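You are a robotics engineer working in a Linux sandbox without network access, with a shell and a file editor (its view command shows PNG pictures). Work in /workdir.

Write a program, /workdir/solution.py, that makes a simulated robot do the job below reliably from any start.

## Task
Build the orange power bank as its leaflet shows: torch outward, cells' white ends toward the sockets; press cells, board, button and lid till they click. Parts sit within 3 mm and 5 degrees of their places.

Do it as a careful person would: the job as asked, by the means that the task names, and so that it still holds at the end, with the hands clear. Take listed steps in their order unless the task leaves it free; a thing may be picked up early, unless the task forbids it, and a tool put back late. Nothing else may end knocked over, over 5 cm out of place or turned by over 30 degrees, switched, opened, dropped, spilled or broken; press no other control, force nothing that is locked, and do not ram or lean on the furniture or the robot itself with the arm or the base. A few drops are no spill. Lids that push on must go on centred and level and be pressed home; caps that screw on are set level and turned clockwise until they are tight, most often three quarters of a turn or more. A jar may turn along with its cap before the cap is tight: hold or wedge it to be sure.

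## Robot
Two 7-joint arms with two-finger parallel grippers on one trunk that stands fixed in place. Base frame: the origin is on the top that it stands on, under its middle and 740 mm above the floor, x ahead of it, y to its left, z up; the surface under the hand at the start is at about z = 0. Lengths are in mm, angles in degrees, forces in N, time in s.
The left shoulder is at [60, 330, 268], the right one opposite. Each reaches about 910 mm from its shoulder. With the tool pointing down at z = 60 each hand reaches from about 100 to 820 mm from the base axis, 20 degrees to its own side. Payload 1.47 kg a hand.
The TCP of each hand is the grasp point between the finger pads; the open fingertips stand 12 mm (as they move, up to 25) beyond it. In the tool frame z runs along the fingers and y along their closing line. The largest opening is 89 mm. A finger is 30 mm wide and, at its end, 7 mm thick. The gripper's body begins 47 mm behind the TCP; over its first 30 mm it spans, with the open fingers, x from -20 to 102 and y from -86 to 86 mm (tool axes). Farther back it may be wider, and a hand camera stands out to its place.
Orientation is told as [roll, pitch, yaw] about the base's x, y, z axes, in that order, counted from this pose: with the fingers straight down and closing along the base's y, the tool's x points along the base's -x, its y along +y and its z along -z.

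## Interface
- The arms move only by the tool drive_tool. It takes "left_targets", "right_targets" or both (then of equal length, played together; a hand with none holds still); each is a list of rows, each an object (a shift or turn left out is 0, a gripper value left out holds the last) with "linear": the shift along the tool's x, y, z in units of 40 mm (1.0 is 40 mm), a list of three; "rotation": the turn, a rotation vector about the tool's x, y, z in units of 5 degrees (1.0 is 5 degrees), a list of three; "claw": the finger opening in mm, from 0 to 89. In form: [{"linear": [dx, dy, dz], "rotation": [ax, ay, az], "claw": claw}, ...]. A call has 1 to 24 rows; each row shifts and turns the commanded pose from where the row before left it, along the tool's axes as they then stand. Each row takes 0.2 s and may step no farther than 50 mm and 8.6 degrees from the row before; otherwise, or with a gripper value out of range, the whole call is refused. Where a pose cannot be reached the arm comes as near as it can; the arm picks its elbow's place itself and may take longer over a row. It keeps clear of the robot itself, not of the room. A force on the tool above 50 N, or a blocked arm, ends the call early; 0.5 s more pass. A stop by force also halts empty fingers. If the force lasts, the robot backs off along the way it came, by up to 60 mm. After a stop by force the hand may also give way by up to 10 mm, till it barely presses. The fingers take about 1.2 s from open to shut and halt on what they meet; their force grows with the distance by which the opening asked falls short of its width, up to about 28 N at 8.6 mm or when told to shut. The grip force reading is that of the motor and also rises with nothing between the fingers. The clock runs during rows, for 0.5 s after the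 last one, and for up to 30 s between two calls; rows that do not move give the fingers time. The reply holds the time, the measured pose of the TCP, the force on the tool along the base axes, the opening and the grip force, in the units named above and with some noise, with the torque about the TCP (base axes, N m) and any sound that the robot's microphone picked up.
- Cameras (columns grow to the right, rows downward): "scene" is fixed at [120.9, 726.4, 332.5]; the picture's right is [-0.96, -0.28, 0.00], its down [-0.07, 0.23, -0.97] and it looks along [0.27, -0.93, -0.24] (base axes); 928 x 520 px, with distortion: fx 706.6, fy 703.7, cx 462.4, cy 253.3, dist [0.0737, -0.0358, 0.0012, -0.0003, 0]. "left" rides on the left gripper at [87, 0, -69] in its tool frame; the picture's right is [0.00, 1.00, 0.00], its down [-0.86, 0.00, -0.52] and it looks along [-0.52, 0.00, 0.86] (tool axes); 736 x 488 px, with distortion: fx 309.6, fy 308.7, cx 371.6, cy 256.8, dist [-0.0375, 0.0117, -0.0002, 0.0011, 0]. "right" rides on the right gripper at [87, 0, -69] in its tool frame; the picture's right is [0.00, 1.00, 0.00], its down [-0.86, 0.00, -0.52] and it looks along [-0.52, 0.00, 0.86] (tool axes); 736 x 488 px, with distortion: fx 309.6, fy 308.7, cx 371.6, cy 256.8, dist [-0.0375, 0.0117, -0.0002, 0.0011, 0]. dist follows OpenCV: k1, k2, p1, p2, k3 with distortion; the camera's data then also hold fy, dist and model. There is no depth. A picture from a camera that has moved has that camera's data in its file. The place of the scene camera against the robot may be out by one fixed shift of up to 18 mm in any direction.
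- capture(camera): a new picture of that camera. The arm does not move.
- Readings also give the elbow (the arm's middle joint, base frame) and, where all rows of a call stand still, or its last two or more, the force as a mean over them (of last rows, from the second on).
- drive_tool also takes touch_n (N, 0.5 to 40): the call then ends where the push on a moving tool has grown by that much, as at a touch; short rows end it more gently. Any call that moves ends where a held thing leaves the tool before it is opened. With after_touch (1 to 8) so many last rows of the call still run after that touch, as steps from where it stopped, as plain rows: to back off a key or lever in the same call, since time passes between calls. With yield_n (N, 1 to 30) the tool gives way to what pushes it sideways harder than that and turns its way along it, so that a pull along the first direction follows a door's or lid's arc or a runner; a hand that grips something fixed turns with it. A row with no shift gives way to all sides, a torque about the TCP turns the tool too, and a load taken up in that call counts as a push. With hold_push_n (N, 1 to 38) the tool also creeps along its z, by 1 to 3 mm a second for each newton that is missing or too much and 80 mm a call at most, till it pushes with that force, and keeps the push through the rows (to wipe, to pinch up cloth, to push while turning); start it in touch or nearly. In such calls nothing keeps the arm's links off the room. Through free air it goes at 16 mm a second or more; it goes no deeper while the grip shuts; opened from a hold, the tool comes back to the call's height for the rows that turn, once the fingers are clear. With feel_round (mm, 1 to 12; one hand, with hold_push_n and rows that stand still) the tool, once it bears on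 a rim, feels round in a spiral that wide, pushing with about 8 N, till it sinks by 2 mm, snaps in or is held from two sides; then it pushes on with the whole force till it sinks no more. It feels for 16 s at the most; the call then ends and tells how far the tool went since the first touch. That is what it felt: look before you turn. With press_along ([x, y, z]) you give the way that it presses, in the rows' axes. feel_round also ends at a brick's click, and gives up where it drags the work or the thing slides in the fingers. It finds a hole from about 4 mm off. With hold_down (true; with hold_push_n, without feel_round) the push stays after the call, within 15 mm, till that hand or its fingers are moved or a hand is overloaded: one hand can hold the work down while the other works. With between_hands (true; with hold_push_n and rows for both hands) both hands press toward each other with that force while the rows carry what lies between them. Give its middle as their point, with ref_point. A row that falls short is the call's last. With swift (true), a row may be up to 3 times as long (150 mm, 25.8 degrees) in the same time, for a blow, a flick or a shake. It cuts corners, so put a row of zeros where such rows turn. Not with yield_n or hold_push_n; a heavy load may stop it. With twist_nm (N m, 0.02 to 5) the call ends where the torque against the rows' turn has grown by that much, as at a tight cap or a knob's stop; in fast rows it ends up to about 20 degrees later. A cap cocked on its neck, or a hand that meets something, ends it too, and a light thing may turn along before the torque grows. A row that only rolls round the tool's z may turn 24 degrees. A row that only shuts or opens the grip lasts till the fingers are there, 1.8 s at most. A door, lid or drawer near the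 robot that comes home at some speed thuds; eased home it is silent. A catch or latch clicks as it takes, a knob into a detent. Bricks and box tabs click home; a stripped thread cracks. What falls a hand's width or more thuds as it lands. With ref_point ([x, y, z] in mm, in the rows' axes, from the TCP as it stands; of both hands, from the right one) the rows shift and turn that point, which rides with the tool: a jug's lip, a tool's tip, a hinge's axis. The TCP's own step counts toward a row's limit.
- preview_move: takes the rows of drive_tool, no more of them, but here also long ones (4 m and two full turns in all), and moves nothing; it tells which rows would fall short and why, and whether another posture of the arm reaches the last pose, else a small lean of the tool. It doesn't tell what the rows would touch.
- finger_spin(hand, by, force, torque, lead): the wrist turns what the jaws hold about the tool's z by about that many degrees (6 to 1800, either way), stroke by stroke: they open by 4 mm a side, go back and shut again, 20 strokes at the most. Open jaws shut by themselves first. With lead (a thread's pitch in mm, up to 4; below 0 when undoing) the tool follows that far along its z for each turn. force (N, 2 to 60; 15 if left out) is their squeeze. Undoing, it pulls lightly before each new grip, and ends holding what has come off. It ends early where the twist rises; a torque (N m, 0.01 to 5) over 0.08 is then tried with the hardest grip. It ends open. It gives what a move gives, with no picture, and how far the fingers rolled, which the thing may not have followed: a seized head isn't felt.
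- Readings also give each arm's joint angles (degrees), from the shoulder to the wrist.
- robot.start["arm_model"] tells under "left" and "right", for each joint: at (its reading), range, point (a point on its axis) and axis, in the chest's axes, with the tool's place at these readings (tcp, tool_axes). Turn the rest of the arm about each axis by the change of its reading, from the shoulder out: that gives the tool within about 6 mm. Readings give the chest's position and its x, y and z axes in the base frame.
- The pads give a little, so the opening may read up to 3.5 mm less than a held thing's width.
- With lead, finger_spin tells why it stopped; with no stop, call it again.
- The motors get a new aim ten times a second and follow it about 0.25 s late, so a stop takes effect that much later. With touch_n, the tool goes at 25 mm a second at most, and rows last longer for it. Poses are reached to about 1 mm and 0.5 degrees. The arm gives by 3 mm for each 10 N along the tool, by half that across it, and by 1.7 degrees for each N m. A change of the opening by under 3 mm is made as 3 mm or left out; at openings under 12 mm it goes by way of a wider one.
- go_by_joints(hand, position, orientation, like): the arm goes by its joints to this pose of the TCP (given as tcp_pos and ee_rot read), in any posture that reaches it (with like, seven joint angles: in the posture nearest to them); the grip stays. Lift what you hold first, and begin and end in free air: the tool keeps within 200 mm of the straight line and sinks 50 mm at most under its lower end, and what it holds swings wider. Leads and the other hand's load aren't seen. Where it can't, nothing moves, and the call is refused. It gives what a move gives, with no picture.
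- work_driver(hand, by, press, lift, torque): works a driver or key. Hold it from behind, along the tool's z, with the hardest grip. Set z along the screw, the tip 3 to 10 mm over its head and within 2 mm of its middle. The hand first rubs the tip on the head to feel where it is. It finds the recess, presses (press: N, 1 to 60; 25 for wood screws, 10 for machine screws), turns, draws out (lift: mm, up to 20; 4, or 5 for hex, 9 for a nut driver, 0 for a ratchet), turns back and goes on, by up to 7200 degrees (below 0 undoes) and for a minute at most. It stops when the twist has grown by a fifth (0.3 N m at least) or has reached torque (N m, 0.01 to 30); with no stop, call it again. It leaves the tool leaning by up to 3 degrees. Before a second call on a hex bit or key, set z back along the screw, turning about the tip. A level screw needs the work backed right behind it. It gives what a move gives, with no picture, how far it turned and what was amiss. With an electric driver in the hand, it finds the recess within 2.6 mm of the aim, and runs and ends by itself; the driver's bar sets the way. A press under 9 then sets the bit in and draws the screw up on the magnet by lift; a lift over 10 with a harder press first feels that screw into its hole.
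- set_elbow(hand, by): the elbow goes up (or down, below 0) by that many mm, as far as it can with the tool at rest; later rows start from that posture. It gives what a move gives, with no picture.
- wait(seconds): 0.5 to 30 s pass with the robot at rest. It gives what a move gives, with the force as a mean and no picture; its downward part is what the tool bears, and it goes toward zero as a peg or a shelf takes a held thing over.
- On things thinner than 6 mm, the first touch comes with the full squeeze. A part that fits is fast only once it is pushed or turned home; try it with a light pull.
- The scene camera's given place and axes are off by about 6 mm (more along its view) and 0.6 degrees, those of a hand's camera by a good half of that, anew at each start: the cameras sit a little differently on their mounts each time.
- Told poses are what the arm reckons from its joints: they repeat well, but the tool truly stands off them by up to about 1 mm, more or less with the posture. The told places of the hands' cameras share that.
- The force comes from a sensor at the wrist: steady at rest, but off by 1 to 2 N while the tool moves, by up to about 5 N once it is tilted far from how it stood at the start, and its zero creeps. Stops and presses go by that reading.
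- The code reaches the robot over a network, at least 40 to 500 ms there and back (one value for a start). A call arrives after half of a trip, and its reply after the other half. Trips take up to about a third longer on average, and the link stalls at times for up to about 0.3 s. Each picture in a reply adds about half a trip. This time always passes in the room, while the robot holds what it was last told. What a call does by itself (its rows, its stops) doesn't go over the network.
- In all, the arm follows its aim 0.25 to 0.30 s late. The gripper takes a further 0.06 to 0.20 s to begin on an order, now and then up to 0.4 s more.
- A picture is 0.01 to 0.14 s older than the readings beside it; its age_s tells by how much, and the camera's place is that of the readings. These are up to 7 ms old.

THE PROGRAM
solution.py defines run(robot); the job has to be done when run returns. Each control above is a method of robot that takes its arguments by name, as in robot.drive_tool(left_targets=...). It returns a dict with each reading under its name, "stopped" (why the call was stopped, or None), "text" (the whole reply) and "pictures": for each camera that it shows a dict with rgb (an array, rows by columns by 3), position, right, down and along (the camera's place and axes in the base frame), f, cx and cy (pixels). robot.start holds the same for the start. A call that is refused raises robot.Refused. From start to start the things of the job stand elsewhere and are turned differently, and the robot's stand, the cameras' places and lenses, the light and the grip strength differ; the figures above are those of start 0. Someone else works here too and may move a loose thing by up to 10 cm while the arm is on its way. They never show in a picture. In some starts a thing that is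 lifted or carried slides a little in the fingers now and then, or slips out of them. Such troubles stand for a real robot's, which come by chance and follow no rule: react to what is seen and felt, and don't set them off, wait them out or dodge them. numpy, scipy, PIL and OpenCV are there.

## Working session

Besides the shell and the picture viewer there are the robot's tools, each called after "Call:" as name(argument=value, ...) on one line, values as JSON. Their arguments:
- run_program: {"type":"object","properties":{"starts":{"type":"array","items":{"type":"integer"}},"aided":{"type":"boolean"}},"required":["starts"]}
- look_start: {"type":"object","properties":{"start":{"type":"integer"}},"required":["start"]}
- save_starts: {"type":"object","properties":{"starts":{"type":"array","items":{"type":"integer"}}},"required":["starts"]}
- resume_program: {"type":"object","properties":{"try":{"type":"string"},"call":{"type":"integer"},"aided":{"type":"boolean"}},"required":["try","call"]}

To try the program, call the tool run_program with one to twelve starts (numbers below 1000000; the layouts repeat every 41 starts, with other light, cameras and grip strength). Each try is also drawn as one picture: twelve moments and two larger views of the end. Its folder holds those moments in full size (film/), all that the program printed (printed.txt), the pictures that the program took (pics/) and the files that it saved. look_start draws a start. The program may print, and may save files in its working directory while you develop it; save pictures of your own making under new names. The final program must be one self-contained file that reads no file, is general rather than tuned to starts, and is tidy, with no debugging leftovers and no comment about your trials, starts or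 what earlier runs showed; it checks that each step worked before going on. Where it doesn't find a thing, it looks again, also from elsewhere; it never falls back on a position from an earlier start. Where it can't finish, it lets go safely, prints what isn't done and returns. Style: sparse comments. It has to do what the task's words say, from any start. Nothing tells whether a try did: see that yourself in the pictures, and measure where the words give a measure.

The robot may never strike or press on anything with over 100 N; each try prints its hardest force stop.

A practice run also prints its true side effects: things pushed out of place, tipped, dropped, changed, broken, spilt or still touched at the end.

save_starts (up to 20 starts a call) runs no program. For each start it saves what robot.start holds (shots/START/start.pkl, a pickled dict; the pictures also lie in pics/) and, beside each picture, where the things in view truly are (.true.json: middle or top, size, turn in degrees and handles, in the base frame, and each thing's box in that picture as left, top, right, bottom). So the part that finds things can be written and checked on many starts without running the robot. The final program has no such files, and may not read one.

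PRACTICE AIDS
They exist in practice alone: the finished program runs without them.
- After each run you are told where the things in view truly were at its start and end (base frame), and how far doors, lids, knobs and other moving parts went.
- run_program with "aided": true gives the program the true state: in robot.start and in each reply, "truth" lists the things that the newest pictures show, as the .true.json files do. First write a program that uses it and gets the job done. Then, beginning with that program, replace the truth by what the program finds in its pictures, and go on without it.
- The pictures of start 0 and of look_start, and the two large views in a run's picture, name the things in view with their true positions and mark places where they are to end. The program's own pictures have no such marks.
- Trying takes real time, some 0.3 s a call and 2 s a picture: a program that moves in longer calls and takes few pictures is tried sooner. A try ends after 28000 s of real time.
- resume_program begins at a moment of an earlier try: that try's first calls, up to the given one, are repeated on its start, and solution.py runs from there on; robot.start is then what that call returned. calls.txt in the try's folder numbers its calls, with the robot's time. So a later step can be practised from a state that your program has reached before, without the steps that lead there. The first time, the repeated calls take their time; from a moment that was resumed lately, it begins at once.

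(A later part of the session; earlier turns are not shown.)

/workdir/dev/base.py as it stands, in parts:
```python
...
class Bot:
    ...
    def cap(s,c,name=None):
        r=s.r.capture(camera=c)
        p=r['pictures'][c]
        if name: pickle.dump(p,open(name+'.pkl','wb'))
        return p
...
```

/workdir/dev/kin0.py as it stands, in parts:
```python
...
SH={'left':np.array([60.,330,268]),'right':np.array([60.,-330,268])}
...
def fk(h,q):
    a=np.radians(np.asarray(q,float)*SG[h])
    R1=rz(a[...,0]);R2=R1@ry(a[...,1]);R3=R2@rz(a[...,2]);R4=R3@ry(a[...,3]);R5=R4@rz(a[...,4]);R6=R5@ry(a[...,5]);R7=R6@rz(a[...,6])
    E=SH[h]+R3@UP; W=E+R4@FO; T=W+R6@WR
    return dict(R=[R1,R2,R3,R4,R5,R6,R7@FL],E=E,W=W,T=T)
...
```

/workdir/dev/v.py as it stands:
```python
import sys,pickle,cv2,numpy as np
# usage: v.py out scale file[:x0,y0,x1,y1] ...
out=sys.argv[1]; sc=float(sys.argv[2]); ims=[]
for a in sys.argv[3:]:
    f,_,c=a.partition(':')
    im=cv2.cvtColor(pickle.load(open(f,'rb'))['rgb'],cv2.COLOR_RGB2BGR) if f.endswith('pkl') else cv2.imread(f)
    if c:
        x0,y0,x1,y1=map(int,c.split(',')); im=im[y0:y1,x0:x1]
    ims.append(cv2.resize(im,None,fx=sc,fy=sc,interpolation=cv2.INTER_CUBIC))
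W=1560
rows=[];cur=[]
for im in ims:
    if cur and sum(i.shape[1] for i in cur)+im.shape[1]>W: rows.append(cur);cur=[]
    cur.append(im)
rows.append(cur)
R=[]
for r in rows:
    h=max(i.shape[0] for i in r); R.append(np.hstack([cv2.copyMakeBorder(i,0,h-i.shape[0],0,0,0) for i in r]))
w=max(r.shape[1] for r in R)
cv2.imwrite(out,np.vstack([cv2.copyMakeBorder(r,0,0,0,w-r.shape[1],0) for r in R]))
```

Call:
run_program(starts=[0], aided=true)

```text
start 0: the program ran to its end; ended at 18 s after 12 calls; force stops 0; side effects: none; picture: runs/006_start0/film.png
truly, at the start (base frame, mm): orange bank shell middle [265.0, -91.0, 6.0], turned -22.0 degrees; white torch plate middle [197.0, -272.0, 15.0], turned -84.0 degrees; blue contact plate middle [200.0, -310.0, 15.0], turned -84.0 degrees; black socket plate middle [204.0, -348.0, 15.0], turned -84.0 degrees; grey foam pad middle [414.0, -305.0, 15.0], turned -90.0 degrees; grey foam pad middle [476.0, -305.0, 15.0], turned -90.0 degrees; green battery cell middle [274.0, 172.0, 9.0], turned -159.0 degrees; green battery cell middle [124.0, -39.0, 9.0], turned 173.0 degrees; green battery cell middle [203.0, -30.0, 9.0], turned -18.0 degrees; green battery cell middle [360.0, 73.0, 9.0], turned -111.0 degrees; red power board middle [299.0, -207.0, 17.0], turned -82.0 degrees; yellow push button middle [342.0, -270.0, 7.0], turned -123.0 degrees; orange bank lid middle [449.0, -82.0, 7.0], turned -71.0 degrees; foam pad rest middle [445.0, -305.0, 7.0], turned -90.0 degrees; power board rest middle [299.0, -206.0, 7.0], turned -82.0 degrees; leaflet middle [615.0, -147.0, 133.0], turned -91.0 degrees
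truly, at the end (base frame, mm): orange bank shell middle [265.0, -91.0, 6.0], turned -22.0 degrees; white torch plate middle [197.0, -272.0, 15.0], turned -84.0 degrees; blue contact plate middle [200.0, -310.0, 15.0], turned -84.0 degrees; black socket plate middle [204.0, -348.0, 15.0], turned -84.0 degrees; grey foam pad middle [414.0, -305.0, 15.0], turned -90.0 degrees; grey foam pad middle [476.0, -305.0, 15.0], turned -90.0 degrees; green battery cell middle [274.0, 172.0, 9.0], turned -159.0 degrees; green battery cell middle [124.0, -39.0, 9.0], turned 173.0 degrees; green battery cell middle [203.0, -30.0, 9.0], turned -18.0 degrees; green battery cell middle [360.0, 73.0, 9.0], turned -111.0 degrees; red power board middle [299.0, -207.0, 17.0], turned -82.0 degrees; yellow push button middle [342.0, -270.0, 7.0], turned -123.0 degrees; orange bank lid middle [449.0, -82.0, 7.0], turned -71.0 degrees; leaflet middle [615.0, -147.0, 133.0], turned -91.0 degrees; power board rest middle [299.0, -206.0, 7.0], turned -82.0 degrees; foam pad rest middle [445.0, -305.0, 7.0], turned -90.0 degrees
5.5 None [353.5, 74.3, 497.1] [-0.1, -63.5, -131.2] [111.8, -44.9, -67.5, 99.9, 22.0, 90.5, 99.1] [177.0, 491.0, 490.0]
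6.9 None [316.7, 113.2, 433.4] [0.3, -29.9, -160.4] [113.5, -35.1, -60.9, 95.8, -0.9, 109.1, 78.7] [160.9, 447.0, 522.0]
9.2 None [341.5, -60.0, 464.5] [0.0, -46.2, -83.9] [90.5, -32.4, -34.6, 121.6, 5.3, 44.6, 147.2] [91.0, 449.9, 538.9]
13.0 None [294.1, 282.2, 458.5] [0.2, -42.8, 163.3] [17.5, -5.8, -3.3, 87.4, -2.7, 141.1, -3.7] [82.2, 326.0, 565.1]
16.0 None [335.8, 72.4, 497.0] [0.0, -63.8, -129.8] [105.8, -44.6, -62.9, 105.1, 24.2, 87.8, 99.0] [155.9, 499.0, 494.1]
clock: 17.6
left_tcp_pos: [335.4, 72.6, 496.9]
left_ee_rot: [0.3, -63.7, -130.1]
left_ft_force: [-1.3, -0.3, 0.6]
left_moment: [0.08, -0.13, 0.11]
left_width: 88.8
left_grasp_force: 0.0
left_joint angles: [105.7, -44.6, -62.8, 105.2, 24.2, 87.8, 98.9]
left_elbow: [155.9, 499.0, 494.1]
right_tcp_pos: [407.6, -194.2, 275.4]
right_ee_rot: [8.3, -2.6, -13.7]
right_ft_force: [0.0, 0.0, 0.3]
right_moment: [-0.01, 0.01, -0.01]
right_width: 88.8
right_grasp_force: 0.1
right_joint angles: [28.4, -26.0, -8.8, 135.7, 1.8, 63.3, -147.0]
right_elbow: [-8.2, -375.9, 554.0]
the right forearm leant on something, up to 43 N
chest position: [0.0, 0.1, 268.0]
chest axes: [[1.0, 0.0, 0.0001], [0.0, 1.0, -0.0003], [-0.0001, 0.0003, 1.0]]
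hardest press of base, trunk or arm so far: 32 N
stops so far: 1
stopped (right hand): the arm was blocked (forearm on something outside); the commanded pose is now the measured one
```

```bash
cd /workdir; D=runs/006_start0; python3 dev/v.py /tmp/a.png 1 $D/r1.pkl $D/r2.pkl $D/r3.pkl $D/r4.pkl $D/r5.pkl $D/r6.pkl; python3 -c "
import cv2; im=cv2.imread('/tmp/a.png'); cv2.imwrite('/tmp/a.png',cv2.rotate(im,cv2.ROTATE_180))"
```

```text
(no output)
```

View /tmp/a.png

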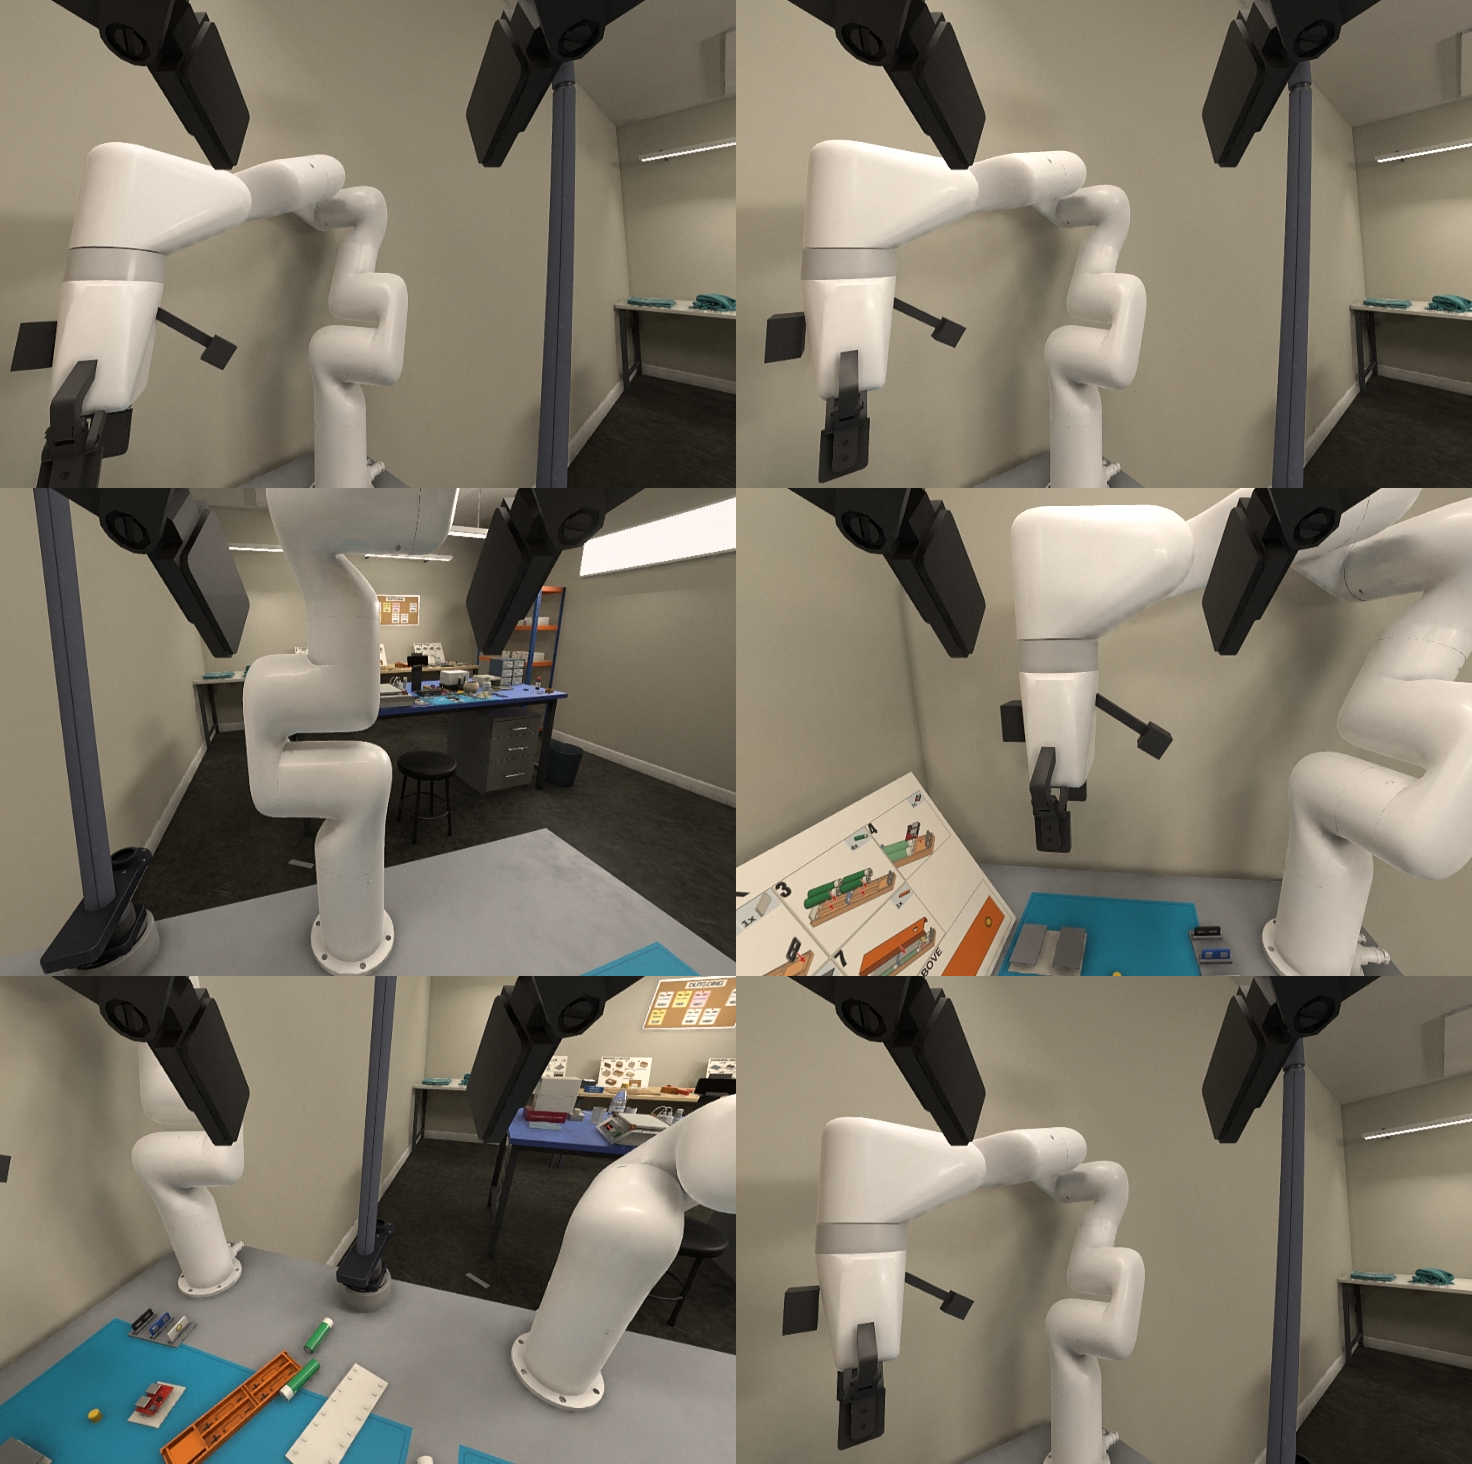

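```bash
cd /workdir; cat > dev/cam0.py <<'E'
import json
def loadpic(f):
    if f.endswith('pkl'): return pickle.load(open(f,'rb'))
    p=json.load(open(f[:-4]+'.json')); p['rgb']=cv2.cvtColor(cv2.imread(f),cv2.COLOR_BGR2RGB); return p
def camR(p):
    return Rot.from_matrix(np.array([p['right'],p['down'],p['along']],float).T).as_matrix()
def proj(p,X):
    X=np.asarray(X,float); c=(X-np.array(p['position']))@camR(p); z=np.maximum(c[...,2],1e-3); x=c[...,0]/z;y=c[...,1]/z
    k1,k2,p1,p2,k3=p['dist']; r=np.minimum(x*x+y*y,3); g=1+k1*r+k2*r*r
    return np.stack([p['f']*(x*g+2*p1*x*y+p2*(r+2*x*x))+p['cx'],p['fy']*(y*g+p1*(r+2*y*y)+2*p2*x*y)+p['cy']],-1),c[...,2]
def ray(p,uv):
    K=np.array([[p['f'],0,p['cx']],[0,p['fy'],p['cy']],[0,0,1]])
    n=cv2.undistortPoints(np.array(uv,float).reshape(-1,1,2),K,np.array(p['dist'],float)).reshape(-1,2)
    return np.c_[n,np.ones(len(n))]@camR(p).T
def onz(p,uv,z=0):
    d=ray(p,uv); o=np.array(p['position']); return o+d*((z-o[2])/d[:,2])[:,None]
def ortho(p,o,u,v,w,h,res):
    a,b_=np.meshgrid(np.arange(0,w,res),np.arange(0,h,res))
    X=np.array(o)+a[...,None]*np.array(u)+b_[...,None]*np.array(v)
    uv,z=proj(p,X); uv[z<10]=-10
    return cv2.remap(p['rgb'],uv[...,0].astype('f4'),uv[...,1].astype('f4'),cv2.INTER_CUBIC)
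def save(f,im): cv2.imwrite(f,cv2.cvtColor(im,cv2.COLOR_RGB2BGR))
E
cat > /tmp/t.py <<'E'
for f in ('base','kin0','cam0'): exec(open(f'dev/{f}.py').read())
np.set_printoptions(precision=1,suppress=True)
def un(u,v,ox,oy): return [735-(u-ox),487-(v-oy)]
p=loadpic('runs/006_start0/r2.pkl')
print('baseboard',onz(p,[un(410,1150,0,976),un(392,1172,0,976)],-740))
print('table',onz(p,[un(60,1300,0,976),un(150,1248,0,976),un(330,1268,0,976),un(500,1298,0,976)],0))
print('mast',onz(p,[un(364,1305,0,976)],0))
p=loadpic('runs/006_start0/r1.pkl')
print('baseboard',onz(p,[un(1320,455,736,976-976),un(1350,420,736,0)],-740))
p=loadpic('runs/006_start0/r3.pkl')
print('table',onz(p,[un(990,866,736,488),un(1260,880,736,488)],0))
ims=[]
for s in range(20):
    d=pickle.load(open(f'shots/{s}/start.pkl','rb'))
    im=ortho(d['pictures']['right'],[760,100,0],[0,-1,0],[-1,0,0],1050,800,3.4)
    for y in range(-900,1,100): cv2.line(im,(int((100-y)/3.4),0),(int((100-y)/3.4),8 if y%500 else 20),(255,0,0),1)
    cv2.putText(im,str(s),(5,220),0,.7,(255,255,0),2); ims.append(im)
save('/tmp/a.png',np.vstack([np.hstack(ims[i:i+5]) for i in range(0,20,5)]))
E
python3 /tmp/t.py
```

```text
baseboard [[-3042.3  -504.   -740. ]
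 [-2329.5  -531.4  -740. ]]
table [[ 217.4 -553.5   -0. ]
 [  31.8 -537.7    0. ]
 [ -50.6  -95.7    0. ]
 [ -79.7  255.8    0. ]]
mast [[24.8 10.2  0. ]]
baseboard [[-1805.4  -393.2  -740. ]
 [-2423.   -350.7  -740. ]]
table [[ 618.6 -485.3    0. ]
 [  65.5 -499.3    0. ]]
```

View /tmp/a.png

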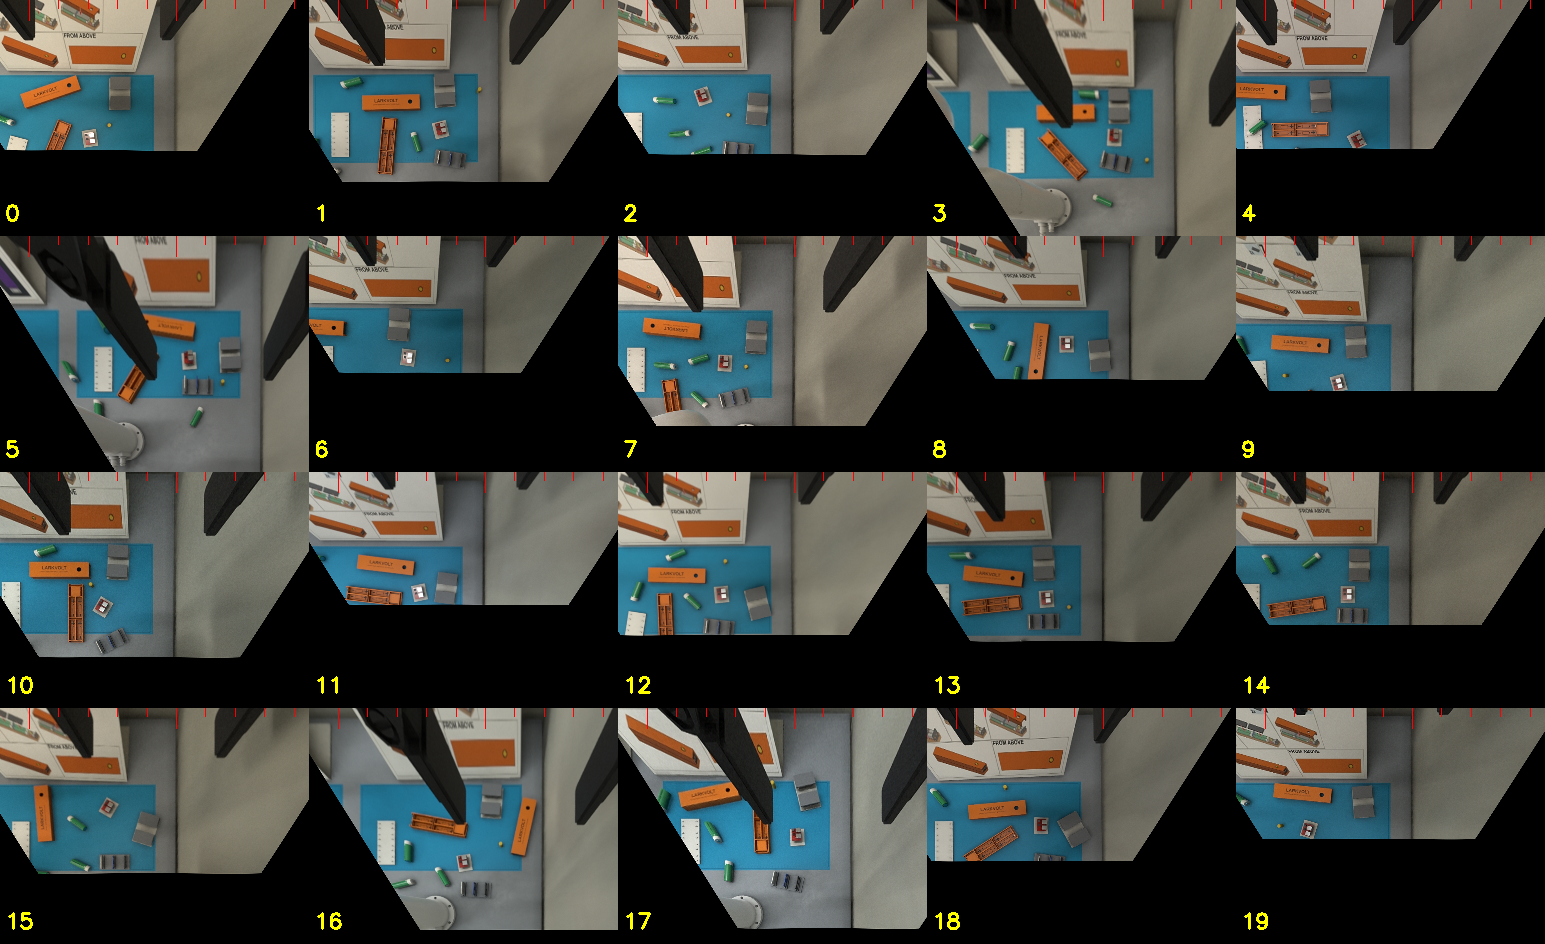

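```bash
cd /workdir; cat > dev/body0.py <<'E'
# (link, a, b, radius) capsules, right arm
CAPS=[(0,(0,0,-268),(0,0,-90),48),
(1,(0,0,-90),(0,0,-5),46),(1,(0,-5,0),(0,85,0),48),
(2,(0,88,0),(0,88,110),47),(2,(0,85,112),(0,0,112),47),(2,(0,0,112),(0,0,170),44),
(3,(0,0,170),(20,-10,235),42),(3,(20,-10,235),(52,-15,293),42),(3,(52,-5,293),(52,-85,293),45),
(4,(0,-85,0),(-77,-85,70),42),(4,(-77,-85,70),(-77,0,70),42),(4,(-77,0,70),(-77,0,170),40),
(5,(0,0,-175),(0,20,-100),38),(5,(0,20,-100),(0,55,0),34),
(6,(0,30,0),(-76,0,-5),42),(6,(-76,0,-5),(-76,0,90),42),
(7,(0,0,-150),(0,0,-90),40),(7,(87,0,-72),(87,0,-72),20),(7,(30,0,-120),(87,0,-72),8),(7,(-50,0,-115),(-50,0,-115),22)]
def capsules(h,q):
    f=fk(h,q); R=[np.eye(3)]+f['R']; O=[SH[h]]*4+[f['E'],f['W'],f['W'],f['T']]
    m=np.array([1,1 if h=='right' else -1,1])
    return [(O[l]+R[l]@(np.array(a)*m),O[l]+R[l]@(np.array(b)*m),r) for l,a,b,r in CAPS]
E
cat > /tmp/t.py <<'E'
for f in ('base','kin0','cam0','body0'): exec(open(f'dev/{f}.py').read())
def draw(p,qs):
    im=p['rgb'].copy(); M=np.zeros(im.shape[:2],'u1')
    for h,q in qs.items():
      for a,b,r in capsules(h,q):
        for t in np.linspace(0,1,7):
            c=a+(b-a)*t; d=c-p['position']; D=np.linalg.norm(d); d/=D
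            if proj(p,c)[1]<r+40: continue
            u=np.cross(d,[0.1,0.2,1]);u/=np.linalg.norm(u);v=np.cross(d,u); th=np.linspace(0,6.28,24)[:,None]
            uv,_=proj(p,c+r*D/np.sqrt(D*D-r*r)*(u*np.cos(th)+v*np.sin(th)))
            cv2.fillConvexPoly(M,np.clip(uv,-2000,3000).astype('i4'),1)
    cs,_=cv2.findContours(M,cv2.RETR_LIST,cv2.CHAIN_APPROX_NONE); cv2.drawContours(im,cs,-1,(255,0,0),1); return im
q0=[19.3, -25.1, -3.4, 132.8, -1.5, 72.5, -163.3]
ims=[draw(loadpic('runs/006_start0/r1.pkl'),{'right':q0}),draw(loadpic('runs/006_start0/r3.pkl'),{'right':q0}),draw(loadpic('runs/006_start0/r4.pkl'),{'left':[17.5, -5.8, -3.3, 87.4, -2.7, 141.1, -3.7]})]
ims=[cv2.rotate(i,cv2.ROTATE_180) for i in ims]
for s in (4,11,2):
    d=pickle.load(open(f'shots/{s}/start.pkl','rb'))
    ims.append(cv2.resize(draw(d['pictures']['scene'],{h:d[h+'_joint angles'] for h in SH}),(736,488)))
save('/tmp/a.png',np.vstack([np.hstack(ims[i:i+2]) for i in range(0,6,2)]))
for q in ([28.4, -26.0, -8.8, 135.7, 1.8, 63.3, -147.0],[22.3, -27.3, -1.7, 136.6, 7.8, 65.7, -159.3],[66.6, -22.7, -17.8, 154.6, 3.3, 50.6, 68.8],[60.0, -18.7, -26.3, 148.9, 0.1, 54.2, 50.2],[57.8, -19.1, -24.3, 152.5, -0.7, 52.4, 55.5],None,[61.7, -21.5, 3.5, 152.6, 0.9, 58.8, -3.7],[76.6, -26.0, -14.6, 157.3, 2.8, 50.1, 74.2],[67.0, -22.8, -17.7, 154.1, 1.4, 51.4, 62.5],q0):
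    print(q and min((round(min(a[1],b[1])-r),i) for i,(a,b,r) in enumerate(capsules('right',q))))
E
python3 /tmp/t.py
```

```text
(-501, 8)
(-489, 8)
(-497, 8)
(-499, 8)
(-499, 8)
None
(-461, 8)
(-497, 8)
(-497, 8)
(-485, 8)
```

View /tmp/a.png

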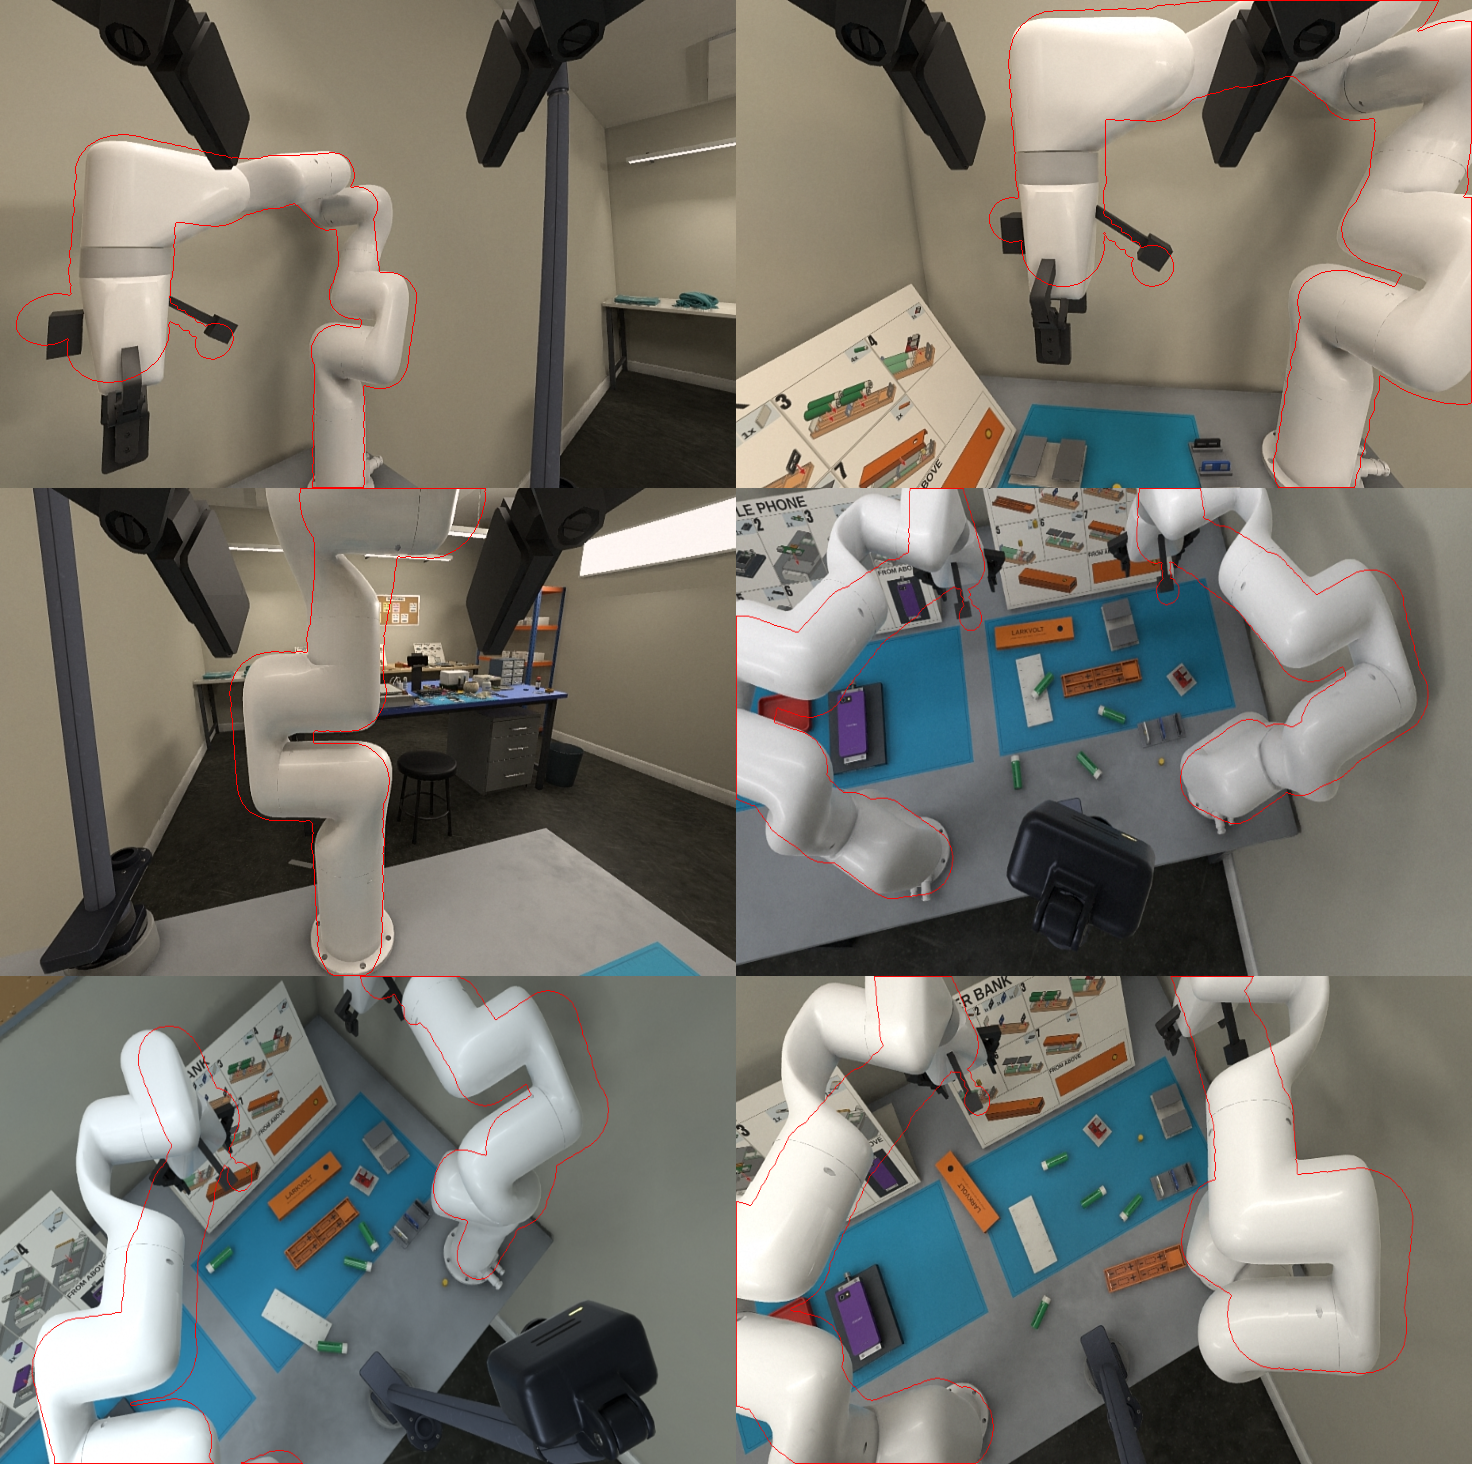

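```bash
cd /workdir; D=runs/005_start0; python3 dev/v.py /tmp/a.png 3.5 $D/shell_side0.pkl:150,170,590,330 $D/shell_side1.pkl:150,170,590,330; python3 dev/v.py /tmp/b.png 3.5 $D/shell_side2.pkl:150,170,590,330 $D/shell_along2.pkl:260,150,480,360 $D/shell_along0.pkl:260,150,480,360
```

```text
(no output)
```

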